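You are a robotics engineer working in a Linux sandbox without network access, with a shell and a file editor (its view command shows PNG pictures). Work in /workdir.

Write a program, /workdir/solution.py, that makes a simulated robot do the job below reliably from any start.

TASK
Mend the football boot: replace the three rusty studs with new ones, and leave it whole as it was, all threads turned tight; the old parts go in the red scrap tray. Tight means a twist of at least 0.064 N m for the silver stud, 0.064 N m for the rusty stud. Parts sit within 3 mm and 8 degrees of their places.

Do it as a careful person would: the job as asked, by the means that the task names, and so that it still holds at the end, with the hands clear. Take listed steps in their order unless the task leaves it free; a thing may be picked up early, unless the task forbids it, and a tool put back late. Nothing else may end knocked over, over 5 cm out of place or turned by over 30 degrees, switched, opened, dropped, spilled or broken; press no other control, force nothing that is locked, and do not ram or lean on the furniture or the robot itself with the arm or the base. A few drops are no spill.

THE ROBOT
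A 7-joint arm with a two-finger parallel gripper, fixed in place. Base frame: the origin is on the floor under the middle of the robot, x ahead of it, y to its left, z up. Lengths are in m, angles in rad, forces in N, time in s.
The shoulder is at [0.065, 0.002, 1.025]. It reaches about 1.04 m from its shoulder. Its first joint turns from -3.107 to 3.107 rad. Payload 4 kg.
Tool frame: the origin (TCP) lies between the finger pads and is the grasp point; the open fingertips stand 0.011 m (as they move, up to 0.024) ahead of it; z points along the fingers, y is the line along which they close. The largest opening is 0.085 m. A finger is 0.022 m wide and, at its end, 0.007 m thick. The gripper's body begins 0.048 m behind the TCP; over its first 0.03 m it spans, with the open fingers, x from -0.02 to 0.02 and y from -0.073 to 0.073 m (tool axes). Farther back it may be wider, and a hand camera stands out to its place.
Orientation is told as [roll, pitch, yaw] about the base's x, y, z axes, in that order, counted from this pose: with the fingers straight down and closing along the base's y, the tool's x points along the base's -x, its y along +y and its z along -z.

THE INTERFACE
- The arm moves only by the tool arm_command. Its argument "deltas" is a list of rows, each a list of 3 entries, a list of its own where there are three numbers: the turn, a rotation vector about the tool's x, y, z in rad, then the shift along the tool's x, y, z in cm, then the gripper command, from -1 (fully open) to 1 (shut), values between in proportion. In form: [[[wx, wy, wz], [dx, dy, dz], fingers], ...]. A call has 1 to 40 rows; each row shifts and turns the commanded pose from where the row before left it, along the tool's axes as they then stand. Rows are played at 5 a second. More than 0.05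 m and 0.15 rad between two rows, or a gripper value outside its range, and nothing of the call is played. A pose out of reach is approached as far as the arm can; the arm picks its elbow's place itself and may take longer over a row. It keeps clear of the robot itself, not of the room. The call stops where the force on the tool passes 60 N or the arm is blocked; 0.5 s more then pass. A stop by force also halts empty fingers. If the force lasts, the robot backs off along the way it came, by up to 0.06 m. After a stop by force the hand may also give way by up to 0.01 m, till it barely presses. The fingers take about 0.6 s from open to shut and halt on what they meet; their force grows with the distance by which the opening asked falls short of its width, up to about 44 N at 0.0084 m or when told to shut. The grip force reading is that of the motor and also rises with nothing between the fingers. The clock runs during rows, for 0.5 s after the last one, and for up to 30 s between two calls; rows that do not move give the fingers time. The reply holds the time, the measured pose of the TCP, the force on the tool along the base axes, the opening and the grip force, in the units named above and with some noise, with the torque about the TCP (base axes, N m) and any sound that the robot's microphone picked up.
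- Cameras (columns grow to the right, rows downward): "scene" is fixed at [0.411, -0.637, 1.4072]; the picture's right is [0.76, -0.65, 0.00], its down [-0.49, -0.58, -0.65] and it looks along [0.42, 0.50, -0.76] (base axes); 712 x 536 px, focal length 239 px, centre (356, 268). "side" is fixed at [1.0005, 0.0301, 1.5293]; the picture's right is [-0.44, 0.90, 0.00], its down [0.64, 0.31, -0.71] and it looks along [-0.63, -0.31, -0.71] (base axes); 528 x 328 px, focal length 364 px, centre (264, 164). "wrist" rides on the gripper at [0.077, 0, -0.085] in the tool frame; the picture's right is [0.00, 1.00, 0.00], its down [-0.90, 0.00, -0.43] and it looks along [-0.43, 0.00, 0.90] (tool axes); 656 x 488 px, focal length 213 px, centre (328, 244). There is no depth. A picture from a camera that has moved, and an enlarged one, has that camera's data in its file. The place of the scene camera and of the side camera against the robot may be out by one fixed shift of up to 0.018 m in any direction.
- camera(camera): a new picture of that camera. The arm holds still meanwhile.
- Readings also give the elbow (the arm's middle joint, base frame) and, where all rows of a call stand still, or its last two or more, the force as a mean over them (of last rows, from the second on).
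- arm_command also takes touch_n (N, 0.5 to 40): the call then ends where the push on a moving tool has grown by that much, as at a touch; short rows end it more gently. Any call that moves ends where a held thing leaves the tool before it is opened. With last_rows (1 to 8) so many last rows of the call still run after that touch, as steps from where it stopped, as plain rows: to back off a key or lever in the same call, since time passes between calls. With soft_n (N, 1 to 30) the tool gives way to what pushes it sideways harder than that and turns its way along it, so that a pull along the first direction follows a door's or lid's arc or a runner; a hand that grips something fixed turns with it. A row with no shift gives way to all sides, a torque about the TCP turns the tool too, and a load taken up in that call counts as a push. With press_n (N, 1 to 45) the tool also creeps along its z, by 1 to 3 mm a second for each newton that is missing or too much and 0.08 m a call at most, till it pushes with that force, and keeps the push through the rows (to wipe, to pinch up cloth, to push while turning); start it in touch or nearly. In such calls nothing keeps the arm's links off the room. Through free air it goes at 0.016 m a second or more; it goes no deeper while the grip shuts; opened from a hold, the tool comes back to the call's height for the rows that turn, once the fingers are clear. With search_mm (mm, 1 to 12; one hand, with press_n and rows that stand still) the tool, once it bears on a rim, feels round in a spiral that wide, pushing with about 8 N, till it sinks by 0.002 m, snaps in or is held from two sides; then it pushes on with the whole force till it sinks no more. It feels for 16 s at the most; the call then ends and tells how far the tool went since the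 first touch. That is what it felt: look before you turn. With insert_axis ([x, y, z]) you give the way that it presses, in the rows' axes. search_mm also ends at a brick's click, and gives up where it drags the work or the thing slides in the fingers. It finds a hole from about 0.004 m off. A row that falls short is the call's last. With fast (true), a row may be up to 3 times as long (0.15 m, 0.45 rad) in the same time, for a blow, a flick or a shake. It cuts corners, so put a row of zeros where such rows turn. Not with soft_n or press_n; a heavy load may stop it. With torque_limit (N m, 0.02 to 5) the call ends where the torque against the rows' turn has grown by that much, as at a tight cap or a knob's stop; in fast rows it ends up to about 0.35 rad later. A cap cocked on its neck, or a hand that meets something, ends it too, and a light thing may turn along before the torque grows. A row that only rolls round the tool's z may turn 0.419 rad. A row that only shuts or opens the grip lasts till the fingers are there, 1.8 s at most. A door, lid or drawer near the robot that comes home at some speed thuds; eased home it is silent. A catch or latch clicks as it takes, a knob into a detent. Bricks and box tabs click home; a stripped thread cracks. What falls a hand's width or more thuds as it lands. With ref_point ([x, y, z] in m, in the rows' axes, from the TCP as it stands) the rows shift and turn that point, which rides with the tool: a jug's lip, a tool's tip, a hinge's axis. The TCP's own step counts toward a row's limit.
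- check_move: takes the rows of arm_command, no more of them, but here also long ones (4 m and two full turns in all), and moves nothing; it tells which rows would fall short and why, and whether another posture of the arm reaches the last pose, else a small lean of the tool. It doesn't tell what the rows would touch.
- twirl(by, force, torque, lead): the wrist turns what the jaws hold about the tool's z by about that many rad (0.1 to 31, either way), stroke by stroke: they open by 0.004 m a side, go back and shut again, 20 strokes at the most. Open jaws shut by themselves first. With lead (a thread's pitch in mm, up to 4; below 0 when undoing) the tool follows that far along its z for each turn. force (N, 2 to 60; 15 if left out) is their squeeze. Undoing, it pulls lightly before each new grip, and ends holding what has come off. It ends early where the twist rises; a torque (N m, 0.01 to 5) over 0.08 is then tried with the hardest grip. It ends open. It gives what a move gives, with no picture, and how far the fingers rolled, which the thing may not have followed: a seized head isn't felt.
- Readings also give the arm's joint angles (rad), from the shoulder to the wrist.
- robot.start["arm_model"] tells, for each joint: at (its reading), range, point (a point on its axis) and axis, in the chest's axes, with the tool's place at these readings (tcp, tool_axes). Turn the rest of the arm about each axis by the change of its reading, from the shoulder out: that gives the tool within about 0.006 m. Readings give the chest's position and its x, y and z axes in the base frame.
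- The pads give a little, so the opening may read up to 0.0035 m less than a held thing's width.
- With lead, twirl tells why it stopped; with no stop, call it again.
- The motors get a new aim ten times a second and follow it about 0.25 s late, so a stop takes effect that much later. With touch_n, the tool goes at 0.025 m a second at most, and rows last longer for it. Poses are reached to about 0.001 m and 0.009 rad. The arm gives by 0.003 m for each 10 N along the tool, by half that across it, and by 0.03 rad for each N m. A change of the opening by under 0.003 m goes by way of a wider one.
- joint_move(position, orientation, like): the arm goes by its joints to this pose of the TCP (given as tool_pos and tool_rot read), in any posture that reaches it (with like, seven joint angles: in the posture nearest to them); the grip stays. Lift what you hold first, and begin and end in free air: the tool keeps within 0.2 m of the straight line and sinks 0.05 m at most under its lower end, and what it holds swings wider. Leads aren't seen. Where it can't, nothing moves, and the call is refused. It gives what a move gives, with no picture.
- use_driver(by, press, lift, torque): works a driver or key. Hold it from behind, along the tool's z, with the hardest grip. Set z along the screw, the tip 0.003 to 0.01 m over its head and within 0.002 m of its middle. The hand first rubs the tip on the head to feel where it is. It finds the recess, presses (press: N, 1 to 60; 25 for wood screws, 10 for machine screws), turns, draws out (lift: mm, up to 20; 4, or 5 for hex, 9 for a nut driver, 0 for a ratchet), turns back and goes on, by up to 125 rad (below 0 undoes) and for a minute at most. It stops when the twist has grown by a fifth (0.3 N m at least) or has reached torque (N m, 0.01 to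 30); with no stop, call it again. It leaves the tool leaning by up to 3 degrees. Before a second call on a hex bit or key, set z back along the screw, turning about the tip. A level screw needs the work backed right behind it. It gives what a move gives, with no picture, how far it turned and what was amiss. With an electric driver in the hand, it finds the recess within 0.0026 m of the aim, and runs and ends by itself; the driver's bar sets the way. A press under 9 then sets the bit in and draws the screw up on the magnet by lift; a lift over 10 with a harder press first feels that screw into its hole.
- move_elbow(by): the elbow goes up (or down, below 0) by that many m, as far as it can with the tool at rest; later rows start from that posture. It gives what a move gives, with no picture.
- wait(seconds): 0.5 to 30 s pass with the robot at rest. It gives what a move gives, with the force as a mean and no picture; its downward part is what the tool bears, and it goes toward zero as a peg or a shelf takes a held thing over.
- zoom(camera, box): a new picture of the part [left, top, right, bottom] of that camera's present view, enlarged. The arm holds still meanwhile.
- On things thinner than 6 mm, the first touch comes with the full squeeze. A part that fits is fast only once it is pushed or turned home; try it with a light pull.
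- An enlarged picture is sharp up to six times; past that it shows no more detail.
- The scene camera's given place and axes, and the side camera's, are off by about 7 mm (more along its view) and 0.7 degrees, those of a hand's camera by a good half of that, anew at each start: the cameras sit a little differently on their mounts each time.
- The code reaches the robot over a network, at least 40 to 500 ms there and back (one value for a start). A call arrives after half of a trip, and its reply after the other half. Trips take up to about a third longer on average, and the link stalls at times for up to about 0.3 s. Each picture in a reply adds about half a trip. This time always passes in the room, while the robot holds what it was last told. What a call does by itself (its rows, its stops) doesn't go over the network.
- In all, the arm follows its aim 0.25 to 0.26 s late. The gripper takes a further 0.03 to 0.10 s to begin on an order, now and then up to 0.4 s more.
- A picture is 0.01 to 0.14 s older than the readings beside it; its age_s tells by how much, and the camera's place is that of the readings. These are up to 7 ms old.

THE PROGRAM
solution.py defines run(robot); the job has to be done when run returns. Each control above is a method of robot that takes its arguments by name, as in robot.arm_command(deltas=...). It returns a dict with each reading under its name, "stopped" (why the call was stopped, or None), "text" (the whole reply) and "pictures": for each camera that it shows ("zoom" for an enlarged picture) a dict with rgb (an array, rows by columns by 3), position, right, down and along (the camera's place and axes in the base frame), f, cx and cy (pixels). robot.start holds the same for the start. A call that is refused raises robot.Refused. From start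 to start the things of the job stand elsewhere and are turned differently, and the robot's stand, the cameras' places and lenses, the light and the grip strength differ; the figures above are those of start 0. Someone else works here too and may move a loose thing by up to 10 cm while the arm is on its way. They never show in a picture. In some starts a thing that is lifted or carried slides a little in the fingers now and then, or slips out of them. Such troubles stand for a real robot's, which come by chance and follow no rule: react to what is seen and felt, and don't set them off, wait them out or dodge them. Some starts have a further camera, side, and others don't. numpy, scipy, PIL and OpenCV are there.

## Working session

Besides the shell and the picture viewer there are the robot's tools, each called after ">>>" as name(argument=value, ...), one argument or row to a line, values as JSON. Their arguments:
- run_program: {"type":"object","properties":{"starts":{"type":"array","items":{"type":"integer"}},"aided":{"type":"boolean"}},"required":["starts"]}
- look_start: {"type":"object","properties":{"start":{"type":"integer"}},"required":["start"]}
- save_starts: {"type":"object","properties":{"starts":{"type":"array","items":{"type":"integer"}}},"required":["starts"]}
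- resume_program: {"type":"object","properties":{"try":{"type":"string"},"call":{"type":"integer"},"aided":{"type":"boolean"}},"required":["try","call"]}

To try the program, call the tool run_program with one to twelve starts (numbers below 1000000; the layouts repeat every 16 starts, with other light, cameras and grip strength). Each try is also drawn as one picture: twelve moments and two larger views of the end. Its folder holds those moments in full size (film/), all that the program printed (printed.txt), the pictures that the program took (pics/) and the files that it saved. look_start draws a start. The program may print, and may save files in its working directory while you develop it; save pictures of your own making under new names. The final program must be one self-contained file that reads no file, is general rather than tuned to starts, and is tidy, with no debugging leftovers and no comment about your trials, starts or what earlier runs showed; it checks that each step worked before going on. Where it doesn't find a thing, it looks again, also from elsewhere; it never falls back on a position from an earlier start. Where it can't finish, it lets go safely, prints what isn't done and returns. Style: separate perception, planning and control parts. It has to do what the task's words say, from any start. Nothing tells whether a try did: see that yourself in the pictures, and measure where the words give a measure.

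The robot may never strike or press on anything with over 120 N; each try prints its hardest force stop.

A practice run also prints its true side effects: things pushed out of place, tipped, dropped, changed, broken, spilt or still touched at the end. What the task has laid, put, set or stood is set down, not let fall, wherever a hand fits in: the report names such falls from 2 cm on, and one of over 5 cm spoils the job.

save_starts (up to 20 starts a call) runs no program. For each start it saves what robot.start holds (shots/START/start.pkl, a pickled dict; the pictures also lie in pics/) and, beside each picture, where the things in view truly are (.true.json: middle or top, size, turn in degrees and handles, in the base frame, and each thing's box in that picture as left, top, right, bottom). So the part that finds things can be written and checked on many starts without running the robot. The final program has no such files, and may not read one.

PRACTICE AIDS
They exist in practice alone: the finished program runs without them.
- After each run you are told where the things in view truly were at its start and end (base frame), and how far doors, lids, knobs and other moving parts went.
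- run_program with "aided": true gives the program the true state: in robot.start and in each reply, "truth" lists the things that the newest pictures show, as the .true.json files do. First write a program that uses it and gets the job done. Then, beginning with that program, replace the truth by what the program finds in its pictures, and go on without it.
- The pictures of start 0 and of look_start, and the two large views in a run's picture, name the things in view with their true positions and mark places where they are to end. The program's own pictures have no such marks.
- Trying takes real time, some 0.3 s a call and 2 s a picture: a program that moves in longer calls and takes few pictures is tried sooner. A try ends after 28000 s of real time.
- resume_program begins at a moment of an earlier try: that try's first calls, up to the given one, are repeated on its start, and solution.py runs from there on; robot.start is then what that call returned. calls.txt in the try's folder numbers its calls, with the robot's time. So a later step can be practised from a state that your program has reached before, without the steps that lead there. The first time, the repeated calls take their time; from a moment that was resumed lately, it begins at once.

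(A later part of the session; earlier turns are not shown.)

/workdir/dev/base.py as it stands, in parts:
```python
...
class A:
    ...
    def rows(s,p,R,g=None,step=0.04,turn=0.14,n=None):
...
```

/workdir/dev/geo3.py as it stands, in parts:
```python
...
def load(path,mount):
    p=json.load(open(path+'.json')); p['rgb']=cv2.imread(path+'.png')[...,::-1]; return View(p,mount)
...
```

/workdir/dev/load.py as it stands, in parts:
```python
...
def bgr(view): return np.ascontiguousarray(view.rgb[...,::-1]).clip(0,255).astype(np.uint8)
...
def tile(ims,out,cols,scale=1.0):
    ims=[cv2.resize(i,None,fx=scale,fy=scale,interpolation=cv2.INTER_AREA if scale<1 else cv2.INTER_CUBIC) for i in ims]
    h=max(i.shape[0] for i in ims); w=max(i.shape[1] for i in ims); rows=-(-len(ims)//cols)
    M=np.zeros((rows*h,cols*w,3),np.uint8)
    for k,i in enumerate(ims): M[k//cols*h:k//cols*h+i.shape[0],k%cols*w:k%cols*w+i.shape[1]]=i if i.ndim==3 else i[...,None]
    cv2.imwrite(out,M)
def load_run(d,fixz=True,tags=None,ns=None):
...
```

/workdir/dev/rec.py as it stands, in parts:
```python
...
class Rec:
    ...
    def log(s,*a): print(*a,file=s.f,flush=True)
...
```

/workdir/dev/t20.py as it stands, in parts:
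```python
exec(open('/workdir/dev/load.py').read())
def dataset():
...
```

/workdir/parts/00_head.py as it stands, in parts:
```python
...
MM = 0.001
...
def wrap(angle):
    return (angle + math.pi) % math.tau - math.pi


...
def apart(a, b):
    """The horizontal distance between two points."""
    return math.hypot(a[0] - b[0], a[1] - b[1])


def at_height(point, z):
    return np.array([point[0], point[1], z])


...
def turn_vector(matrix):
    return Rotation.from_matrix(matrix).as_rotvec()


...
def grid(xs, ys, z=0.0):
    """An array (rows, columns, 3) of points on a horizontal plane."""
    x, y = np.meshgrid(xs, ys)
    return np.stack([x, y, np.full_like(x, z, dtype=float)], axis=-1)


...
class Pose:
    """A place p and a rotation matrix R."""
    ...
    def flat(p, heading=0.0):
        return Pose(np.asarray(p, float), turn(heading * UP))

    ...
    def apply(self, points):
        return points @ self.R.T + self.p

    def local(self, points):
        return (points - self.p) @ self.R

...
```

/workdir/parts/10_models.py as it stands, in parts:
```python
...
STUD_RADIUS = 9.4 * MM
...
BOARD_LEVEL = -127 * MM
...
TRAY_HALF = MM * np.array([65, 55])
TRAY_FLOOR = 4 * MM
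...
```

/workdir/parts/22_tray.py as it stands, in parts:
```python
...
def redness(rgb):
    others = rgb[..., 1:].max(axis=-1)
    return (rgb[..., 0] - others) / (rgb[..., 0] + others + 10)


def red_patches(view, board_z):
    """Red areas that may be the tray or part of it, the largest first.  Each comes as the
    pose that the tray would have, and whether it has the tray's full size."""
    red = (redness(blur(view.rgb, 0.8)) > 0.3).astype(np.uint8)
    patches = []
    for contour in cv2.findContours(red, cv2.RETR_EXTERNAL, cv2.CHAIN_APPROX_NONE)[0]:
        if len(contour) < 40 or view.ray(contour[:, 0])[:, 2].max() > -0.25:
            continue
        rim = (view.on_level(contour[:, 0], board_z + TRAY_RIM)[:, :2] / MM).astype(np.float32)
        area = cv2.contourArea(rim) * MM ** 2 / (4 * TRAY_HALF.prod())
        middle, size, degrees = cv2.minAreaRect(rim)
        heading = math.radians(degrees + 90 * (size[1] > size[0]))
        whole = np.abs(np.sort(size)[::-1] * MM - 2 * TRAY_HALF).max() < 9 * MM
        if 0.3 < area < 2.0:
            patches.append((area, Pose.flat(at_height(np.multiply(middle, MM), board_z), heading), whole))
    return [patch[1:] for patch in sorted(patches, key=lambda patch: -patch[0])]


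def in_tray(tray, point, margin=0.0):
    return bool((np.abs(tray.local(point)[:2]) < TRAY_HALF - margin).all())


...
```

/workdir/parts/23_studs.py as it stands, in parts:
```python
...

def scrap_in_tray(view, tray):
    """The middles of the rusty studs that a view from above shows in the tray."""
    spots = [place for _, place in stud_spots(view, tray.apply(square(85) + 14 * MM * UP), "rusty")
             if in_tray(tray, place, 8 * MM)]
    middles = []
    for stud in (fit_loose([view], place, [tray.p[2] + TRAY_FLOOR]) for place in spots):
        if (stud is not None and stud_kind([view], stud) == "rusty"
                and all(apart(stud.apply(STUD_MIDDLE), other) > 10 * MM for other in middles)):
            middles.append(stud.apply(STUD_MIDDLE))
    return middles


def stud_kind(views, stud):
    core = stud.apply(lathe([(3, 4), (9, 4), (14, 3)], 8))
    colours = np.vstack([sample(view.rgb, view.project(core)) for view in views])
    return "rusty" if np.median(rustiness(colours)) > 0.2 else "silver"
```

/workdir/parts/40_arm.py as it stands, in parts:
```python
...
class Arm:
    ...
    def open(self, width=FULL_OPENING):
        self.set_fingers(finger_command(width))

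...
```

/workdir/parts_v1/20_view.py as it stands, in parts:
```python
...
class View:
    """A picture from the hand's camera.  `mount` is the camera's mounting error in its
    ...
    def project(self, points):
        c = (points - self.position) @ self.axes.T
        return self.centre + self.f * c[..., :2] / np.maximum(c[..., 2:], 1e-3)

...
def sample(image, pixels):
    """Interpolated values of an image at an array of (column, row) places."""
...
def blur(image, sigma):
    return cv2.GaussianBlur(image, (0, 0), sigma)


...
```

```bash
cd /workdir; ls runs | tail -20; cat st.sh lg.sh ev.sh; cat dev/load.py
```

```text
016_start34
016_start36
016_start37
016_start40
016_start42
016_start43
016_start44
016_start45
016_start47
016_start48
016_start57
017_start49
017_start50
017_start51
017_start52
017_start53
017_start54
017_start55
017_start60
017_start61
#!/bin/bash
# st.sh run : story of a run (steps, fits, troubles)
grep -E "^(>> (unscrew|scrap|retrieve|fetch|bring_new|set_aside|insert|tighten|let_go|review)|DROP|!! |  = (plan_grasp|lower|scrap_in_tray|is_stud True [23]|fit_again|fit_held))" runs/$1/log.txt | awk '/^!!/{if(prev)next; prev=1; print; next}{prev=0; print}' | sed -e 's/\.[0-9]\([],]\)/\1/g; s/, / /g; s/ [0-9.]*s$//; s/ \[\]$//; s/^  = //; s/views //; s/ q \[[^]]*\]//' | cut -c1-${2:-120}
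#!/bin/bash
# lg.sh run from to : compact log
sed -n "/^$2 /,/^$3 /p" runs/$1/log.txt | sed -e "s/arm_command {'deltas': /mv{/; s/ zoom \([a-z_]*\) .*/ zoom/; s/ camera \([a-z_]*\) .*/ cam/; s/mean force: \[[^]]*\]//; s/out of reach, approached as far as the arm can/OOR/; s/; the commanded pose is now the measured one//; s/'touch_n': 3.0/T/; s/, / /g" | { if [ -z "$4" ]; then sed -e 's/ q \[[^]]*\]//; s/ F \[[^]]*\]//'; else cat; fi; } | cut -c1-260
#!/bin/bash
# ev.sh run nth before : lines before the nth trouble (innermost only)
f=runs/$1/log.txt
n=$(awk '/^!!/{if(prev!=1){print NR}; prev=1; next}{prev=0}' $f | sed -n "$2p")
sed -n "$((n-$3)),$((n+${4:-0}))p" $f | grep -v "^   e " | sed -e "s/arm_command {'deltas': /mv{/; s/ zoom \([a-z_]*\) .*/ zoom/; s/ camera \([a-z_]*\) .*/ cam/; s/mean force: \[[^]]*\]//; s/out of reach, approached as far as the arm can/OOR/; s/; the commanded pose .*//; s/'touch_n': 3.0/T/; s/, / /g; s/the force on the tool changed by as much as was asked/TOUCH/; s/(1 is at the shoulder)//" | cut -c1-270
import glob,json,pickle,sys,os,time
sys.path.insert(0,'/workdir')
for _f in sorted(glob.glob('/workdir/parts/*.py')): exec(compile(open(_f).read(),_f,'exec'))
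np.set_printoptions(precision=4,suppress=True,linewidth=160)
def tool_of(pic):
    c=Pose(np.array(pic['position'],float),np.array([pic['right'],pic['down'],pic['along']],float).T)
    return c@CAMERA.inverse()
def load_pic(path):
    j=json.load(open(path.replace('.png','.json'))); j['rgb']=cv2.imread(path)[...,::-1].copy(); return j
def bgr(view): return np.ascontiguousarray(view.rgb[...,::-1]).clip(0,255).astype(np.uint8)
def draw(im,view,pts,col=(0,255,0),sp=0.001):
    P,N=outline(view,pts,sp)
    for p in view.project(P): cv2.circle(im,tuple(np.round(p).astype(int)),1,col,-1)
def tile(ims,out,cols,scale=1.0):
    ims=[cv2.resize(i,None,fx=scale,fy=scale,interpolation=cv2.INTER_AREA if scale<1 else cv2.INTER_CUBIC) for i in ims]
    h=max(i.shape[0] for i in ims); w=max(i.shape[1] for i in ims); rows=-(-len(ims)//cols)
    M=np.zeros((rows*h,cols*w,3),np.uint8)
    for k,i in enumerate(ims): M[k//cols*h:k//cols*h+i.shape[0],k%cols*w:k%cols*w+i.shape[1]]=i if i.ndim==3 else i[...,None]
    cv2.imwrite(out,M)
def load_run(d,fixz=True,tags=None,ns=None):
    rec=pickle.load(open(f'/workdir/runs/{d}/rec.pkl','rb')); V=[]
    mount=np.array(rec['mount']); p,h=rec['boot']; p=np.array(p)
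    cal=[l for l in open(f'/workdir/runs/{d}/log.txt') if '= calibrate (' in l]
    if cal:
        c=eval(cal[-1].split('calibrate')[1].rsplit(' ',1)[0]); p=np.array(c[1])*MM; h=math.radians(c[2]); mount=np.array(c[3])*MM; fixz=False
    if fixz:
        dz=0.881-p[2]; p[2]=0.881; mount[:3]+=np.array([0,0,-dz])@CAMERA.R
    for r in rec['pics']:
        if (tags and r['tag'] not in tags) or (ns and not ns[0]<=r['n']<=ns[1]): continue
        pic=dict(r['pic'],rgb=cv2.imdecode(r['jpg'],1))
        tool=Pose(np.array(r['p']),Rotation.from_euler('xyz',r['rot']).as_matrix()@FINGERS_DOWN)
        v=View(pic,mount,tool,r['w']); v.tag=r['tag']; v.truth=r['truth']; v.n=r['n']; V.append(v)
    return Pose.flat(p,h),V
def closes(V):
    G={}
    for v in V:
        if v.tag.startswith('close'): G.setdefault(v.tag,[]).append(v)
    return [(np.array(k.split()[1:4],float),g) for k,g in G.items()]
def crop(v,c,half=0.024,size=200):
    u=v.project(c); r=half*v.scale(c); g=np.linspace(-r,r,size); px=u+np.stack(np.meshgrid(g,g),-1)
    return np.ascontiguousarray(sample(v.rgb,px)[...,::-1]).clip(0,255).astype(np.uint8)
```

```bash
cd /workdir; for s in 53 54 60; do echo "=== $s"; cat runs/017_start$s/printed.txt | cut -c1-150 | head -40; done; grep -n "look_at_tray\|scrap_in_tray" runs/017_start53/log.txt | cut -c1-120 | head -60
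```

```text
=== 53
scrap: a move was stopped: the held thing left the tool (test)
scrap: a move was stopped: the held thing left the tool (test)
scrap: a move was stopped: the held thing left the tool (test)
retrieve: the scrap tray is not to be seen
retrieve: the scrap tray is not to be seen
retrieve: the scrap tray is not to be seen
retrieve: the scrap tray is not to be seen
retrieve: the scrap tray is not to be seen
retrieve: the scrap tray is not to be seen
retrieve: the scrap tray is not to be seen
retrieve: the scrap tray is not to be seen
set in: a move was stopped: the held thing left the tool (test)
set in: a move was stopped: the arm fell short of a pose
set in: something is in the way over a socket
set in: the stud has slipped out of the fingers
fetch: a move was stopped: the arm fell short of a pose
fetch: a move was stopped: the arm fell short of a pose
fetch: a move was stopped: the arm fell short of a pose
fetch: a move was stopped: the arm fell short of a pose
fetch: a move was stopped: the arm fell short of a pose
fetch: a move was stopped: the arm fell short of a pose
fetch: a move was stopped: the arm fell short of a pose
fetch: a move was stopped: the arm fell short of a pose
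review: the scrap tray is not to be seen
review: the scrap tray is not to be seen
review: the scrap tray is not to be seen
review: the scrap tray is not to be seen
review: the scrap tray is not to be seen
review: the scrap tray is not to be seen
review: the scrap tray is not to be seen
review: the scrap tray is not to be seen
Not done - empty sockets: 1; old studs not seen in the tray: 1
=== 54
scrap: a move was stopped: the held thing left the tool (test)
scrap: a move was stopped: the held thing left the tool (test)
scrap: something is in the way in the tray
scrap: something is in the way in the tray
scrap: something is in the way in the tray
scrap: something is in the way in the tray
scrap: something is in the way in the tray
scrap: something is in the way in the tray
scrap: something is in the way in the tray
Not done - rusty studs still in the boot: 1; empty sockets: 2; studs not found tight: 3; old studs not seen in the tray: 2
=== 60
scrap: a move was stopped: the held thing left the tool (test)
retrieve: a move was stopped: the arm fell short of a pose
retrieve: a move was stopped: the arm fell short of a pose
retrieve: a move was stopped: the arm fell short of a pose
retrieve: a move was stopped: the arm fell short of a pose
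retrieve: a move was stopped: the arm fell short of a pose
retrieve: a move was stopped: the arm fell short of a pose
retrieve: a move was stopped: the arm fell short of a pose
retrieve: a move was stopped: the arm fell short of a pose
scrap: a move was stopped: the held thing left the tool (test)
retrieve: a move was stopped: the arm fell short of a pose
retrieve: a move was stopped: the arm fell short of a pose
retrieve: a move was stopped: the arm fell short of a pose
retrieve: a move was stopped: the arm fell short of a pose
retrieve: a move was stopped: the arm fell short of a pose
retrieve: a move was stopped: the arm fell short of a pose
retrieve: a move was stopped: the arm fell short of a pose
retrieve: a move was stopped: the arm fell short of a pose
scrap: a move was stopped: the held thing left the tool (test)
set in: a move was stopped: the held thing left the tool (test)
fetch: a move was stopped: the arm fell short of a pose
fetch: a move was stopped: the arm fell short of a pose
recover: joint_move was refused: it found no way there; nothing moved
fetch: a move was stopped: the arm fell short of a pose
fetch: a move was stopped: the arm fell short of a pose
fetch: a move was stopped: the arm fell short of a pose
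fetch: a move was stopped: the arm fell short of a pose
fetch: a move was stopped: the arm fell short of a pose
fetch: a move was stopped: the arm fell short of a pose
recover: joint_move was refused: it found no way there; nothing moved
Not done - empty sockets: 3; old studs not seen in the tray: 2
33:>> look_at_tray []
36:19 camera look_at_tray {'camera': 'wrist'}
39:21 zoom look_at_tray {'camera': 'wrist', 'box': [177.551, 0.406, 494.798, 236.407]}
40:  = scrap_in_tray [] 0.0s
170:>> look_at_tray []
173:90 camera look_at_tray {'camera': 'wrist'}
176:92 zoom look_at_tray {'camera': 'wrist', 'box': [178.352, 2.548, 494.269, 237.559]}
177:  = scrap_in_tray [] 0.0s
243:>> look_at_tray []
246:124 camera look_at_tray {'camera': 'wrist'}
249:126 zoom look_at_tray {'camera': 'wrist', 'box': [176.698, 0.17, 494.629, 236.679]}
251:  = scrap_in_tray [[1.4, -0.8]] 1.2s
349:>> look_at_tray []
352:176 camera look_at_tray {'camera': 'wrist'}
355:178 zoom look_at_tray {'camera': 'wrist', 'box': [176.287, 0.0, 495.42, 237.404]}
357:  = scrap_in_tray [[1.3, -0.8]] 1.0s
453:>> look_at_tray []
456:224 camera look_at_tray {'camera': 'wrist'}
459:226 zoom look_at_tray {'camera': 'wrist', 'box': [175.611, 0.92, 493.544, 237.431]}
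462:  = scrap_in_tray [[1.3, -0.9], [7.3, 33.7]] 2.2s
538:>> look_at_tray []
541:265 camera look_at_tray {'camera': 'wrist'}
544:267 zoom look_at_tray {'camera': 'wrist', 'box': [180.01, 3.517, 493.74, 236.901]}
547:269 zoom look_at_tray {'camera': 'wrist', 'box': [178.983, 2.31, 494.697, 237.17]}
550:271 camera look_at_tray {'camera': 'wrist'}
553:273 zoom look_at_tray {'camera': 'wrist', 'box': [180.457, 3.773, 492.573, 235.957]}
556:275 zoom look_at_tray {'camera': 'wrist', 'box': [178.398, 2.276, 492.987, 236.3]}
559:277 camera look_at_tray {'camera': 'wrist'}
562:279 zoom look_at_tray {'camera': 'wrist', 'box': [181.34, 4.155, 492.108, 235.336]}
565:281 zoom look_at_tray {'camera': 'wrist', 'box': [178.372, 1.469, 493.216, 235.683]}
568:283 camera look_at_tray {'camera': 'wrist'}
571:285 zoom look_at_tray {'camera': 'wrist', 'box': [179.188, 3.034, 493.072, 236.533]}
574:287 zoom look_at_tray {'camera': 'wrist', 'box': [178.813, 1.065, 494.849, 236.165]}
577:289 camera look_at_tray {'camera': 'wrist'}
580:291 camera look_at_tray {'camera': 'wrist'}
583:293 zoom look_at_tray {'camera': 'wrist', 'box': [176.11, 0.0, 493.034, 235.76]}
586:295 zoom look_at_tray {'camera': 'wrist', 'box': [179.006, 1.6, 495.083, 236.731]}
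587:!! look_at_tray the scrap tray is not to be seen
592:>> look_at_tray []
595:298 camera look_at_tray {'camera': 'wrist'}
598:300 zoom look_at_tray {'camera': 'wrist', 'box': [178.306, 1.632, 495.019, 237.235]}
601:302 zoom look_at_tray {'camera': 'wrist', 'box': [177.875, 0.781, 493.385, 235.49]}
604:304 camera look_at_tray {'camera': 'wrist'}
607:306 zoom look_at_tray {'camera': 'wrist', 'box': [179.272, 4.673, 491.732, 237.112]}
610:308 zoom look_at_tray {'camera': 'wrist', 'box': [180.19, 4.059, 492.537, 236.415]}
613:310 camera look_at_tray {'camera': 'wrist'}
616:312 zoom look_at_tray {'camera': 'wrist', 'box': [181.628, 2.59, 495.272, 235.91]}
619:314 zoom look_at_tray {'camera': 'wrist', 'box': [179.817, 4.755, 491.773, 236.82]}
622:316 camera look_at_tray {'camera': 'wrist'}
625:318 zoom look_at_tray {'camera': 'wrist', 'box': [179.25, 1.978, 492.532, 235.029]}
628:320 zoom look_at_tray {'camera': 'wrist', 'box': [178.38, 2.23, 492.752, 236.091]}
631:322 camera look_at_tray {'camera': 'wrist'}
634:324 camera look_at_tray {'camera': 'wrist'}
637:326 zoom look_at_tray {'camera': 'wrist', 'box': [177.712, 0.024, 496.138, 236.902]}
640:328 zoom look_at_tray {'camera': 'wrist', 'box': [177.081, 0.455, 494.399, 236.509]}
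641:!! look_at_tray the scrap tray is not to be seen
646:>> look_at_tray []
649:331 camera look_at_tray {'camera': 'wrist'}
652:333 zoom look_at_tray {'camera': 'wrist', 'box': [178.164, 2.298, 492.846, 236.39]}
655:335 zoom look_at_tray {'camera': 'wrist', 'box': [177.935, 2.021, 493.452, 236.735]}
```

```bash
cd /workdir; ./st.sh 017_start60 140 | head -90
```

```text
scrap_in_tray
is_stud True 3 0.69 chance 0.08 [342 -225 766] tilt 0.4 true s d=[0 -0 0] tilt 0
is_stud True 3 0.70 chance 0.09 [207 -623 767] tilt 0.4 true s d=[-0 0 1] tilt 0
is_stud True 3 0.65 chance 0.07 [146 -437 767] tilt 0.3 true s d=[0 0 1] tilt 0
>> unscrew [2]
fit_held 0.71 p [-1 -0 23] was [0 0 23] slant 0.012 was 0.000 [335 -358 930] tilt 1.1 true r d=[-1 0 -0] tilt 1
>> scrap
DROP rusty fast from [37 133 66] v [0 0 -159] -> [('r' [-2 177 -124] 114 0.06)]
!! scrap a move was stopped: the held thing left the tool (test)
>> retrieve
scrap_in_tray
!! survey a move was stopped: the arm fell short of a pose
>> retrieve
scrap_in_tray
!! survey a move was stopped: the arm fell short of a pose
>> retrieve
scrap_in_tray
!! survey a move was stopped: the arm fell short of a pose
>> retrieve
scrap_in_tray
!! survey a move was stopped: the arm fell short of a pose
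>> retrieve
scrap_in_tray
!! survey a move was stopped: the arm fell short of a pose
>> retrieve
scrap_in_tray
!! survey a move was stopped: the arm fell short of a pose
>> retrieve
scrap_in_tray
!! survey a move was stopped: the arm fell short of a pose
>> retrieve
scrap_in_tray
!! survey a move was stopped: the arm fell short of a pose
>> unscrew [3]
fit_held 0.71 p [-1 -0 24] was [0 0 23] slant 0.011 was 0.000 [374 -398 928] tilt 0.6 true r d=[-0 1 -0] tilt 0
>> scrap
DROP rusty slow from [36 58 64] v [32 -33 0] -> [('r' [-7 189 -125] 114 0.138) ('r' [35 83 -117] 113 0.024)]
!! scrap a move was stopped: the held thing left the tool (test)
>> retrieve
scrap_in_tray
!! survey a move was stopped: the arm fell short of a pose
>> retrieve
scrap_in_tray
!! survey a move was stopped: the arm fell short of a pose
>> retrieve
scrap_in_tray
!! survey a move was stopped: the arm fell short of a pose
>> retrieve
scrap_in_tray
!! survey a move was stopped: the arm fell short of a pose
>> retrieve
scrap_in_tray
!! survey a move was stopped: the arm fell short of a pose
>> retrieve
scrap_in_tray
!! survey a move was stopped: the arm fell short of a pose
>> retrieve
scrap_in_tray
!! survey a move was stopped: the arm fell short of a pose
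>> retrieve
scrap_in_tray
!! survey a move was stopped: the arm fell short of a pose
>> unscrew [4]
fit_held 0.68 p [-0 -0 23] was [0 0 23] slant 0.007 was 0.000 [294 -394 929] tilt 0.5 true r d=[-1 0 -0] tilt 0
>> scrap
DROP rusty fast from [83 7 65] v [136 -75 0] -> [('r' [-8 0 6] 110 0.093)]
!! scrap a move was stopped: the held thing left the tool (test)
>> retrieve
scrap_in_tray
is_stud True 3 0.79 chance 0.15 [387 -343 888] tilt 109.4 true r d=[0 -0 0] tilt 110
plan_grasp  lean 0.00 held [-4 0 20] clear 9 step inf spare 222
fit_again 0.80 moved [0 0 0] [387 -343 888] tilt 109.5 true r d=[0 -0 0] tilt 110
fit_held 0.73 p [-5 -0 20] was [-4 -0 19] slant 1.920 was 1.907 [388 -344 920] tilt 110.3 true r d=[-0 -0 -0] tilt 110
>> scrap
fit_held 0.73 p [-5 -0 20] was [-5 -0 20] slant 1.920 was 1.920 [461 -486 798] tilt 110.2 true r d=[-0 0 -0] tilt 110
lower -4.1
>> let_go
scrap_in_tray [[-26 -42]]
>> fetch
plan_grasp  lean 0.00 held [0 0 23] clear 14 step 19 spare 367
fit_again 0.59 moved [-0 0 0] [342 -224 766] tilt 0.0 true s d=[0 0 0] tilt 0
fit_held 0.64 p [-0 -0 24] was [0 -0 23] slant 0.011 was 0.002 [341 -226 797] tilt 0.6 true s d=[-1 -0 0] tilt 1
>> bring_new
DROP silver slow from [-36 -85 62] v [7 -42 0] -> [('s' [-21 -83 -117] 38 0.015)]
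!! bring_new a move was stopped: the held thing left the tool (test)
>> fetch
!! survey a move was stopped: the arm fell short of a pose
>> fetch
!! survey a move was stopped: the arm fell short of a pose
>> fetch
```

```bash
cd /workdir; grep -n "scrap_in_tray" runs/017_start54/log.txt | head -5; grep -B2 "scrap_in_tray" runs/017_start54/log.txt | grep zoom | cut -c1-30 | head -12; grep -B3 "scrap_in_tray" runs/017_start60/log.txt | grep zoom | cut -c1-30 | tr '\n' ' '
cat > dev/t21.py <<'EOF'
exec(open('/workdir/dev/load.py').read())
ims=[]
for run,ns in (('017_start53',(267,267)),('017_start54',(0,260)),('017_start60',(0,3000))):
    boot,V=load_run(run,tags=['look_at_tray'],ns=ns)
    Z=[v for v in V if v.f>230]
    print(run,[v.n for v in Z])
    for v in ([Z[0]] if run[-2:]=='53' else Z[-2:] if run[-2:]=='54' else [Z[0],Z[1],Z[-1]]):
        im=bgr(v); cv2.putText(im,f'{run[-2:]} {v.n}',(5,25),0,0.8,(0,255,0),2); ims.append(im)
tile(ims,'v/a.png',3,0.75)
EOF
python3 dev/t21.py
```

```text
40:  = scrap_in_tray [] 0.0s
211:  = scrap_in_tray [] 1.0s
284:  = scrap_in_tray [[-1.3, 6.8]] 0.9s
366:  = scrap_in_tray [] 1.1s
433:  = scrap_in_tray [] 1.3s
21 zoom look_at_tray {'camera'
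110 zoom look_at_tray {'camera
143 zoom look_at_tray {'camera
183 zoom look_at_tray {'camera
212 zoom look_at_tray {'camera
222 zoom look_at_tray {'camera
232 zoom look_at_tray {'camera
242 zoom look_at_tray {'camera
252 zoom look_at_tray {'camera
262 zoom look_at_tray {'camera
21 zoom look_at_tray {'camera' 102 zoom look_at_tray {'camera 143 zoom look_at_tray {'camera 177 zoom look_at_tray {'camera 235 zoom look_at_tray {'camera 269 zoom look_at_tray {'camera 309 zoom look_at_tray {'camera 367 zoom look_at_tray {'camera 413 zoom look_at_tray {'camera 507 zoom look_at_tray {'camera 565 zoom look_at_tray {'camera 605 zoom look_at_tray {'camera 645 zoom look_at_tray {'camera 686 zoom look_at_tray {'camera 744 zoom look_at_tray {'camera 785 zoom look_at_tray {'camera 832 zoom look_at_tray {'camera 931 zoom look_at_tray {'camera 972 zoom look_at_tray {'camera 1574 zoom look_at_tray {'camer 017_start53 [267]
017_start54 [21, 110, 143, 183, 212, 222, 232, 242, 252]
017_start60 [21, 102, 143, 177, 235, 269, 309, 367, 413, 507, 565, 605, 645, 686, 744, 785, 832, 931, 972, 1574]
```

View /workdir/v/a.png

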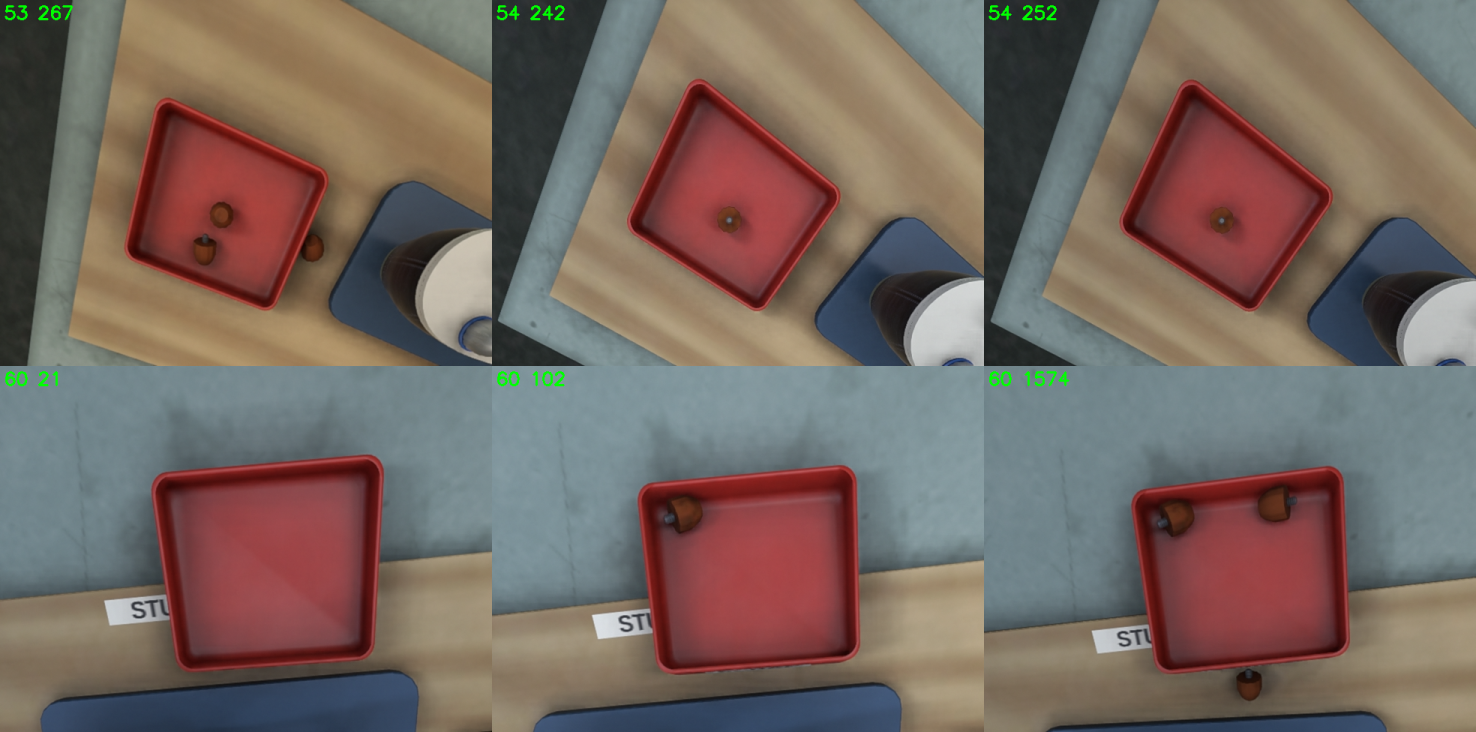

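```bash
cd /workdir
cat > dev/t22.py <<'EOF'
exec(open('/workdir/dev/load.py').read())
D=[]
for d in sorted(glob.glob('runs/01[5-7]_start*')):
    run=os.path.basename(d)
    try: boot,V=load_run(run,tags=['look_at_tray'],ns=(0,1000 if run[-2:]!='53' else 300))
    except Exception as e: print(run,e); continue
    Z=[v for v in V if v.f>230 and v.truth]
    last=None
    for v in Z:
        T=[np.array(t['centre']) for t in v.truth if 'stud' in t['name'] and t['name'].startswith('r')]
        tr=[t for t in v.truth if 'tray' in t['name']]
        key=np.round(np.array(T).sum(axis=0)[:2]/0.004).tolist() if T else None
        if key==last and last is not None: continue
        last=key
        pic=dict(v.picture); pic['rgb']=cv2.imencode('.png',pic['rgb'])[1]
        mount=np.concatenate([(v.position-np.array(pic['position']))@np.array([pic[k] for k in('right','down','along')]).T,turn_vector(v.axes@np.array([pic[k] for k in('right','down','along')]).T)])
        D.append(dict(run=run,n=v.n,pic=pic,mount=mount,tool=(v.tool.p,v.tool.R),w=v.opening,rusty=T,tray=tr,z=boot.p[2]+BOARD_LEVEL))
    del V,Z
print(len(D),D[0]['tray'])
pickle.dump(D,open('v/tray.pkl','wb'))
EOF
python3 dev/t22.py
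```

```text
201 [{'name': 'scrap tray', 'top': [0.693, -0.233, 0.758], 'size': [0.124, 0.104], 'yaw': -135.0}, {'name': 'red scrap tray', 'centre': [0.693, -0.233, 0.768], 'size': [0.13, 0.11, 0.028], 'yaw': -135.0, 'tilt': 0, 'foot_top_z': [0.754, 0.782]}]
```

```bash
cd /workdir; cat > dev/t23.py <<'EOF'
exec(open('/workdir/dev/load.py').read())
D=pickle.load(open('v/tray.pkl','rb'))
def mk(d):
    pic=dict(d['pic'],rgb=cv2.imdecode(d['pic']['rgb'],1))
    return View(pic,d['mount'],Pose(*d['tool']),d['w'])
def truetray(d):
    t=[t for t in d['tray'] if 'centre' in t][0]
    return Pose.flat(at_height(t['centre'],d['z']),math.radians(t['yaw']))
if __name__=='__main__':
  ims=[];rows=[]
  for d in D:
    if not any('centre' in t for t in d['tray']): continue
    v=mk(d); tray=truetray(d)
    places=tray.apply(grid(np.arange(-65,66)*MM,np.arange(-55,56)*MM,TRAY_FLOOR+STUD_RADIUS))
    rgb=sample(blur(v.rgb,1),v.project(places))
    t=np.log((rgb[...,1]+10)/(rgb[...,2]+10)); t-=np.median(t)
    ins=[c for c in d['rusty'] if in_tray(tray,c)]
    m=np.zeros(t.shape,bool); far=np.zeros(t.shape,bool); far[6:-6,6:-6]=1
    s=[]
    for c in ins:
        r=np.linalg.norm((places-c)[...,:2],axis=2); s.append(np.median(t[r<0.007])); far&=r>0.016
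    rows.append((d['run'],d['n'],np.round(s,2),round(float(np.percentile(t[far],99.5)),2)))
    if len(ins)>=2 and len(ims)<48: ims+= [rgb[...,::-1].astype(np.uint8),np.clip(t*400+60,0,255).astype(np.uint8)]
  print(min(min(r[2]) for r in rows if len(r[2])),max(r[3] for r in rows))
  print(sorted(rows,key=lambda r:min(r[2],default=9))[:8]); print(sorted(rows,key=lambda r:-r[3])[:8])
  tile(ims,'v/a.png',12,1)
EOF
python3 dev/t23.py
```

```text
0.37 0.17
[('016_start34', 174, array([0.37, 0.45], dtype=float32), 0.11), ('015_start38', 146, array([0.38], dtype=float32), 0.14), ('015_start39', 96, array([0.38], dtype=float32), 0.15), ('015_start39', 143, array([0.38, 0.43], dtype=float32), 0.16), ('015_start39', 178, array([0.38, 0.43], dtype=float32), 0.16), ('015_start39', 191, array([0.38, 0.43, 0.45], dtype=float32), 0.15), ('016_start34', 123, array([0.38], dtype=float32), 0.12), ('016_start34', 216, array([0.38, 0.45], dtype=float32), 0.11)]
[('015_start35', 99, array([0.39], dtype=float32), 0.17), ('016_start36', 88, array([], dtype=float64), 0.17), ('016_start40', 99, array([0.38], dtype=float32), 0.17), ('015_start35', 88, array([], dtype=float64), 0.16), ('015_start35', 146, array([0.39, 0.45], dtype=float32), 0.16), ('015_start35', 186, array([0.4 , 0.45], dtype=float32), 0.16), ('015_start35', 198, array([0.4 , 0.44, 0.47], dtype=float32), 0.16), ('015_start38', 110, array([0.39], dtype=float32), 0.16)]
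```

View /workdir/v/a.png

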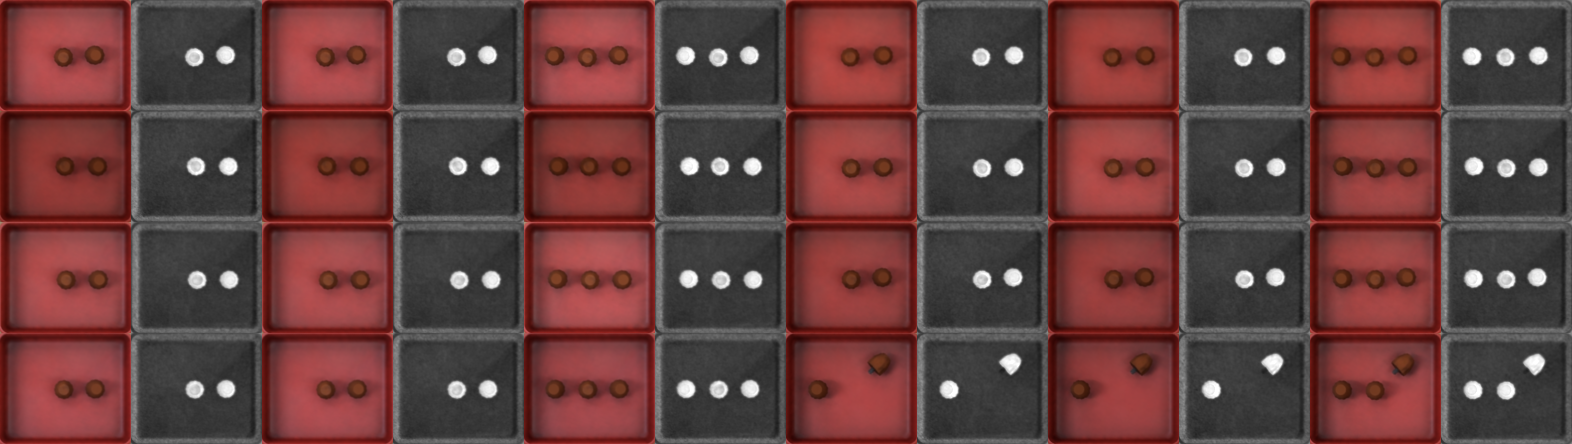

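```bash
cd /workdir; python3 - <<'EOF'
import re
p='parts/22_tray.py'; s=open(p).read()
s=s.replace('''def red_patches(view, board_z):
    """Red areas that may be the tray or part of it, the largest first.  Each comes as the
    pose that the tray would have, and whether it has the tray's full size."""
    red = (redness(blur(view.rgb, 0.8)) > 0.3).astype(np.uint8)
''','''def browner_than(rgb, red):
    """Which colours are those of rust rather than of the tray, of which `red` is a sample."""
    tint, usual = (np.log((c[..., 1] + 10) / (c[..., 2] + 10)) for c in (rgb, red))
    return tint > np.median(usual) + 0.26


def red_patches(view, board_z):
    """Red areas that may be the tray or part of it, the largest first.  Each comes as the
    pose that the tray would have, and whether it has the tray's full size."""
    rgb = blur(view.rgb, 0.8)
    red = redness(rgb) > 0.3
    if not red.any():
        return []
    red = ndimage.binary_opening(red & ~browner_than(rgb, rgb[red])).astype(np.uint8)
''')
s=s.replace('''def in_tray(tray, point, margin=0.0):
    return bool((np.abs(tray.local(point)[:2]) < TRAY_HALF - margin).all())
''','''def scrap_in_tray(view, tray):
    """The middles of the rusty studs that a view from above shows in the tray."""
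    spans = (np.arange(3 * MM - half, half - 3 * MM, MM) for half in TRAY_HALF)
    places = tray.apply(grid(*spans, TRAY_FLOOR + STUD_RADIUS))
    rgb = sample(blur(view.rgb, 1.0), view.project(places))
    brown, middles = browner_than(rgb, rgb).astype(float), []
    while (density := ndimage.gaussian_filter(brown, 5.0, mode="constant")).max() > 0.45:
        middles.append(places.reshape(-1, 3)[density.argmax()])
        brown[np.linalg.norm(places - middles[-1], axis=2) < 12 * MM] = 0
    return middles
''')
open(p,'w').write(s)
p='parts/23_studs.py'; s=open(p).read()
a=s.index('def scrap_in_tray'); b=s.index('def stud_kind')
s=s[:a]+s[b:]
open(p,'w').write(s)
EOF
grep -n "in_tray" parts/*.py
cat > dev/t24.py <<'EOF'
__name__='x'
exec(open('/workdir/dev/t23.py').read())
bad=0;E=[];S=[]
for d in D:
    if not any('centre' in t for t in d['tray']): continue
    v=mk(d); tt=truetray(d); P=red_patches(v,d['z'])
    if not P or not P[0][1]: print(d['run'],d['n'],'not whole',len(P)); continue
    tray=P[0][0]; E.append((apart(tray.p,tt.p)/MM,abs(math.degrees(wrap(2*(tray.heading-tt.heading))/2))))
    ins=[c for c in d['rusty'] if (np.abs(tt.local(c)[:2])<TRAY_HALF).all() and c[2]<0.79]
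    got=scrap_in_tray(v,tray)
    if len(got)!=len(ins): print(d['run'],d['n'],len(got),len(ins))
    S+=[min(apart(g,c) for c in ins)/MM for g in got if ins]
print(np.percentile(E,[50,90,100],axis=0),np.percentile(S,[50,90,100]),len(S))
EOF
python3 dev/t24.py
```

```text
parts/22_tray.py:38:def scrap_in_tray(view, tray):
parts/50_job.py:176:                            self.scrap = [place for place in scrap_in_tray(view, tray) if
[[0.6039 0.0744]
 [0.9197 0.1748]
 [1.741  0.5762]] [0.8891 2.8204 5.5006] 245
```

```bash
cd /workdir; sed -i 's/places = tray.apply(grid(\*spans, TRAY_FLOOR + STUD_RADIUS))/places = tray.apply(grid(*spans, TRAY_FLOOR + 12 * MM))/' parts/22_tray.py; python3 dev/t24.py; for s in 49 50 53 60; do echo "== $s"; grep -h "out of reach" runs/017_start$s/log.txt | sed -e "s/.*} t [0-9.]* //; s/ w .* q / q /; s/out of reach, approached as far as the arm can/OOR/; s/; the commanded.*//" | cut -c1-230 | awk '{k=substr($0,1,12); if(!(k in s)){s[k]=1; print}}' | head -7; done
```

```text
[[0.6039 0.0744]
 [0.9197 0.1748]
 [1.741  0.5762]] [0.7779 2.6796 5.7031] 245
== 49
[0.1697, 0.02, 0.9706] [0.002, 0.0, -2.964] q [-2.302, 0.471, -2.691, 2.409, 0.218, 1.173, -0.342] OOR: row 10 (row 10: the arm would meet the robot's body; short by 0.007 m and 0.035 rad)
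[0.1698, 0.0201, 0.9706] [0.003, -0.002, -2.964] q [-2.3, 0.469, -2.691, 2.409, 0.218, 1.175, -0.34] OOR: row 1 (row 1: the arm would meet the robot's body; short by 0.021 m and 0.105 rad)
[0.1599, 0.0091, 0.9706] [0.0, -0.002, -3.047] q [0.318, -0.478, 0.119, 2.435, 0.058, 1.185, -0.141] OOR: row 11 (row 11: the arm would meet the robot's body; short by 0.006 m and 0.035 rad)
[0.16, 0.0092, 0.9707] [0.0, -0.004, -3.045] q [0.319, -0.475, 0.117, 2.433, 0.058, 1.185, -0.141] OOR: row 1 (row 1: the arm would meet the robot's body; short by 0.01 m and 0.07 rad)
[0.1602, 0.0119, 0.9715] [0.002, 0.004, -3.028] q [0.218, -0.473, 0.054, 2.431, 0.028, 1.182, -0.068] OOR: row 11 (row 11: the arm would meet the robot's body; short by 0.006 m and 0.035 rad)
[0.1605, 0.0121, 0.9716] [0.004, 0.002, -3.026] q [0.22, -0.471, 0.052, 2.429, 0.028, 1.182, -0.07] OOR: row 1 (row 1: the arm would meet the robot's body; short by 0.01 m and 0.07 rad)
[0.1606, 0.0121, 0.9716] [0.004, 0.002, -3.026] q [0.22, -0.471, 0.052, 2.429, 0.028, 1.182, -0.07] OOR: row 1 (row 1: the arm would meet the robot's body; short by 0.01 m and 0.07 rad)
== 50
[0.1568, 0.0996, 0.9712] [0.002, 0.0, -2.327] q [2.265, 0.798, 2.571, 2.396, -0.4, 1.463, 1.316] OOR: row 10 (row 10: the arm would meet the robot's body; short by 0.008 m and 0.035 rad)
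[0.1571, 0.0996, 0.9714] [0.005, -0.002, -2.327] q [2.264, 0.799, 2.567, 2.395, -0.4, 1.463, 1.312] OOR: row 1 (row 1: the arm would meet the robot's body; short by 0.022 m and 0.122 rad)
[0.1566, 0.0997, 0.9789] [0.004, -0.002, -2.327] q [2.272, 0.799, 2.585, 2.374, -0.387, 1.489, 1.307] OOR: row 1 (row 1: the arm would meet the robot's body; short by 0.018 m and 0.0 rad)
[0.1548, 0.0225, 0.9729] [-0.002, -0.002, -2.885] q [0.55, -0.496, 0.157, 2.431, 0.079, 1.203, -0.182] OOR: row 16 (row 16: the arm would meet the robot's body; short by 0.007 m and 0.07 rad)
[0.1552, 0.0226, 0.9732] [-0.002, -0.002, -2.893] q [0.546, -0.494, 0.155, 2.431, 0.079, 1.204, -0.188] OOR: row 1 (row 1: the arm would meet the robot's body; short by 0.004 m and 0.07 rad)
[0.1542, 0.0291, 0.9715] [0.002, 0.004, -2.84] q [0.609, -0.494, 0.148, 2.436, 0.079, 1.194, -0.206] OOR: row 16 (row 16: the arm would meet the robot's body; short by 0.01 m and 0.087 rad)
[0.1536, 0.0277, 0.9716] [0.002, 0.004, -2.859] q [0.602, -0.497, 0.15, 2.436, 0.08, 1.196, -0.215] OOR: row 1 (row 1: the arm would meet the robot's body; short by 0.01 m and 0.105 rad)
== 53
[0.059, -0.535, 0.8601] [-0.012, -0.63, 1.314] q [-1.665, 1.265, -0.117, 0.443, -0.04, 2.047, -0.243] OOR: row 2 (row 2: joint 6 at its end (1 is at the shoulder); short by 0.011 m and 0.0 rad)
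[0.0589, -0.5359, 0.8775] [-0.018, -0.609, 1.318] q [-1.698, 1.237, -0.278, 0.459, 0.086, 2.046, -0.288] OOR: row 1 (row 1: joint 6 at its end (1 is at the shoulder); short by 0.028 m and 0.0 rad)
[0.0573, -0.5375, 0.8859] [-0.017, -0.595, 1.317] q [-1.698, 1.223, -0.276, 0.457, 0.086, 2.049, -0.286] OOR: row 1 (row 1: joint 6 at its end (1 is at the shoulder); short by 0.007 m and 0.017 rad)
[0.0577, -0.538, 0.8889] [-0.017, -0.593, 1.318] q [-1.684, 1.216, -0.199, 0.454, 0.024, 2.054, -0.267] OOR: row 1 (row 1: joint 6 at its end (1 is at the shoulder); short by 0.014 m and 0.017 rad)
[0.0579, -0.5388, 0.8923] [-0.026, -0.588, 1.313] q [-1.698, 1.211, -0.253, 0.457, 0.059, 2.049, -0.286] OOR: row 1 (row 1: joint 6 at its end (1 is at the shoulder); short by 0.017 m and 0.017 rad)
[0.0575, -0.5387, 0.9249] [-0.036, -0.548, 1.319] q [-1.67, 1.131, -0.098, 0.492, -0.068, 2.047, -0.243] OOR: row 1 (row 1: joint 6 at its end (1 is at the shoulder); short by 0.01 m and 0.0 rad)
[0.0584, -0.5383, 0.9381] [-0.044, -0.537, 1.323] q [-1.698, 1.117, -0.23, 0.489, 0.028, 2.056, -0.281] OOR: row 1 (row 1: joint 6 at its end (1 is at the shoulder); short by 0.016 m and 0.0 rad)
== 60
[0.1564, 0.055, 0.9721] [0.0, 0.004, -2.59] q [1.171, -0.497, 0.332, 2.424, 0.169, 1.194, -0.387] OOR: row 9 (row 9: the arm would meet the robot's body; short by 0.016 m and 0.035 rad)
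[0.1565, 0.0551, 0.9721] [0.0, 0.004, -2.59] q [1.171, -0.497, 0.332, 2.424, 0.169, 1.194, -0.387] OOR: row 1 (row 1: the arm would meet the robot's body; short by 0.017 m and 0.035 rad)
[0.1432, 0.0516, 0.9761] [-0.004, 0.005, -2.625] q [0.764, -0.497, 0.108, 2.423, 0.052, 1.21, -0.169] OOR: row 10 (row 10: the arm would meet the robot's body; short by 0.026 m and 0.105 rad)
[0.1459, 0.0503, 0.9708] [0.0, 0.003, -2.623] q [0.836, -0.49, 0.154, 2.436, 0.079, 1.189, -0.211] OOR: row 9 (row 9: the arm would meet the robot's body; short by 0.004 m and 0.017 rad)
[0.1439, 0.0523, 0.9714] [-0.002, 0.007, -2.62] q [0.773, -0.492, 0.112, 2.436, 0.056, 1.187, -0.175] OOR: row 9 (row 9: the arm would meet the robot's body; short by 0.003 m and 0.0 rad)
[0.144, 0.0524, 0.9718] [-0.002, 0.005, -2.618] q [0.773, -0.489, 0.112, 2.435, 0.056, 1.189, -0.173] OOR: row 1 (row 1: the arm would meet the robot's body; short by 0.031 m and 0.105 rad)
[0.1441, 0.0521, 0.9721] [0.002, 0.005, -2.613] q [0.757, -0.489, 0.099, 2.433, 0.052, 1.19, -0.159] OOR: row 9 (row 9: the arm would meet the robot's body; short by 0.005 m and 0.017 rad)
```

```bash
cd /workdir; ./st.sh 017_start53 170 | awk '/>> fetch/{f=1} f' | head -60
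```

```text
>> fetch
plan_grasp  lean 0.20 held [6 0 23] clear 22 step -0 spare 85
fit_again 0.63 moved [0 -0 0] [409 -474 767] tilt 0.0 true s d=[0 -0 1] tilt 0
fit_held 0.72 p [6 0 25] was [7 0 24] slant 0.199 was 0.199 [411 -474 798] tilt 0.0 true s d=[-0 0 -0] tilt 3
>> bring_new
fit_held 0.51 p [5 0 26] was [6 0 25] slant 0.195 was 0.199 [339 -431 926] tilt 0.1 true s d=[-0 0 -0] tilt 3
>> insert [3 2.094]
lower -2.5
fit_held 0.69 p [5 0 25] was [5 0 26] slant 0.203 was 0.195 [339 -432 891] tilt 0.4 true s d=[-0 1 -0] tilt 0
>> let_go
>> tighten [3]
>> fetch
plan_grasp  lean 0.03 held [-0 -0 23] clear 11 step 26 spare 327
fit_again 0.68 moved [-0 0 0] [178 -394 766] tilt 0.0 true s d=[0 0 0] tilt 0
fit_held 0.71 p [-0 -0 25] was [-0 -0 24] slant 0.025 was 0.030 [175 -392 799] tilt 0.3 true s d=[-0 0 0] tilt 2
>> bring_new
fit_held 0.71 p [-1 -0 25] was [-0 -0 25] slant 0.028 was 0.025 [262 -426 924] tilt 0.2 true s d=[-0 1 -0] tilt 2
>> insert [4 2.094]
lower -0.7
fit_held 0.80 p [-1 0 25] was [-1 -0 25] slant 0.021 was 0.028 [260 -428 892] tilt 0.4 true s d=[-0 0 -0] tilt 1
>> let_go
>> tighten [4]
>> fetch
plan_grasp  lean 0.00 held [-7 0 18] clear 30 step -0 spare 24
fit_again 0.69 moved [-0 0 0] [132 -704 749] tilt 90.0 true s d=[0 -0 0] tilt 90
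fit_held 0.54 p [-7 -0 20] was [-6 -0 18] slant 1.584 was 1.574 [130 -701 780] tilt 90.6 true s d=[0 0 -0] tilt 91
>> bring_new
>> set_aside
fit_held 0.55 p [-7 -0 18] was [-7 -0 20] slant 1.589 was 1.584 [164 -658 796] tilt 90.3 true s d=[0 -0 -0] tilt 90
lower -0.8
>> let_go
is_stud True 3 0.57 chance 0.14 [162 -660 761] tilt 88.7 true s d=[-0 -0 -1] tilt 90
>> fetch
plan_grasp  lean 0.90 held [-0 0 25] clear 30 step 5 spare 56
fit_again 0.65 moved [0 0 0] [162 -660 761] tilt 90.0 true s d=[0 -0 -1] tilt 90
fit_held 0.61 p [0 -0 24] was [0 0 25] slant 0.670 was 0.670 [146 -660 792] tilt 90.0 true s d=[-0 0 -0] tilt 90
>> bring_new
>> set_aside
fit_held 0.59 p [-0 -0 25] was [0 -0 24] slant 0.672 was 0.670 [164 -661 799] tilt 0.1 true s d=[-0 -0 -0] tilt 2
lower 0.1
>> let_go
is_stud True 3 0.70 chance 0.09 [165 -659 766] tilt 0.2 true s d=[0 -0 0] tilt 0
>> fetch
plan_grasp  lean 0.00 held [0 0 23] clear 30 step 13 spare 64
fit_again 0.68 moved [-0 -0 0] [165 -659 766] tilt 0.0 true s d=[0 -0 0] tilt 0
fit_held 0.70 p [0 0 23] was [1 0 22] slant 0.006 was 0.004 [165 -658 798] tilt 0.3 true s d=[-0 0 -0] tilt 2
>> bring_new
DROP silver fast from [98 -3 61] v [72 153 0] -> [('s' [45 -27 8] 21 0.058)]
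!! bring_new a move was stopped: the held thing left the tool (test)
>> fetch
is_stud True 3 0.53 chance 0.16 [294 -387 890] tilt 3.0 true s d=[3 3 0] tilt 21
plan_grasp  lean 0.00 held [-0 -0 23] clear 6 step inf spare 244
fit_again 0.35 moved [-2 -2 0] [291 -389 890] tilt 0.0 true s d=[0 1 0] tilt 21
fit_held 0.37 p [3 -0 18] was [0 -0 23] slant 0.044 was 0.001 [292 -392 926] tilt 2.6 true s d=[1 -2 4] tilt 20
>> bring_new
>> set_aside
fit_held 0.37 p [3 -0 18] was [3 -0 18] slant 0.048 was 0.044 [143 -431 798] tilt 0.1 true s d=[0 -2 4] tilt 22
lower 4.2
>> let_go
>> fetch
```

```bash
cd /workdir; ./st.sh 017_start53 170 | awk '/>> fetch/{f=1} f' | sed -n 60,100p;  grep -n "fit_held 0.37" runs/017_start53/log.txt | head -1; grep -B14 "is_stud True 3 views 0.53" runs/017_start53/log.txt | grep zoom | cut -c1-20;  grep -B1 "fit_held 0.37\|fit_again 0.35" runs/017_start53/log.txt | grep zoom | cut -c1-20
```

```text
>> fetch
is_stud True 3 0.59 chance 0.11 [115 -399 763] tilt 90.1 true s d=[-0 -0 0] tilt 90
plan_grasp END lean 0.00 held [-6 6 18] clear 19 step -3 spare 322
fit_again 0.70 moved [-0 0 0] [115 -399 763] tilt 90.0 true s d=[-0 -0 0] tilt 90
>> bring_new
>> set_aside
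lower -0.1
>> let_go
is_stud True 3 0.57 chance 0.10 [67 -506 763] tilt 88.4 true s d=[0 -0 0] tilt 90
>> fetch
plan_grasp  lean 0.90 held [-3 -0 22] clear 30 step 23 spare 109
fit_again 0.58 moved [-0 0 0] [67 -506 763] tilt 90.0 true s d=[-0 -0 0] tilt 90
fit_held 0.61 p [-4 -0 22] was [-3 -0 21] slant 0.673 was 0.671 [79 -506 791] tilt 90.2 true s d=[-0 0 -0] tilt 91
>> bring_new
>> set_aside
fit_held 0.66 p [-5 -0 21] was [-4 -0 22] slant 0.676 was 0.673 [68 -500 803] tilt 0.3 true s d=[-0 0 0] tilt 2
lower 0.4
>> let_go
!! inspect a move was stopped: the arm fell short of a pose
>> fetch
is_stud True 3 0.66 chance 0.08 [68 -503 766] tilt 0.1 true s d=[0 -0 0] tilt 0
plan_grasp  lean 0.00 held [0 -0 23] clear 30 step 22 spare 227
fit_again 0.65 moved [-0 0 0] [67 -502 766] tilt 0.0 true s d=[-0 0 0] tilt 0
fit_held 0.75 p [-0 -0 25] was [0 -0 24] slant 0.018 was 0.004 [66 -503 798] tilt 0.8 true s d=[-0 0 -0] tilt 1
>> bring_new
fit_held 0.70 p [4 -0 23] was [-0 -0 25] slant 0.105 was 0.018 [301 -385 928] tilt 5.1 true s d=[1 -3 4] tilt 0
>> insert [2 2.094]
lower 3.7
!! insert something is in the way over a socket
>> bring_new
!! measure_hold the stud has slipped out of the fingers
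>> fetch
!! survey a move was stopped: the arm fell short of a pose
>> fetch
!! survey a move was stopped: the arm fell short of a pose
>> fetch
!! survey a move was stopped: the arm fell short of a pose
>> fetch
!! survey a move was stopped: the arm fell short of a pose
>> fetch
!! survey a move was stopped: the arm fell short of a pose
1360:  = fit_held 0.37 p [3.6, -0.0, 18.3] was [0.7, -0.0, 23.0] slant 0.044 was 0.001 [292.2, -392.7, 926.3] tilt 2.6 true s d=[1.2, -2.7, 4.3] tilt 20 0.5s
688 zoom look_at_boo
690 zoom inspect {'c
692 zoom inspect {'c
694 zoom inspect {'c
700 zoom pick_up {'c
706 zoom measure_hol
708 zoom measure_hol
```

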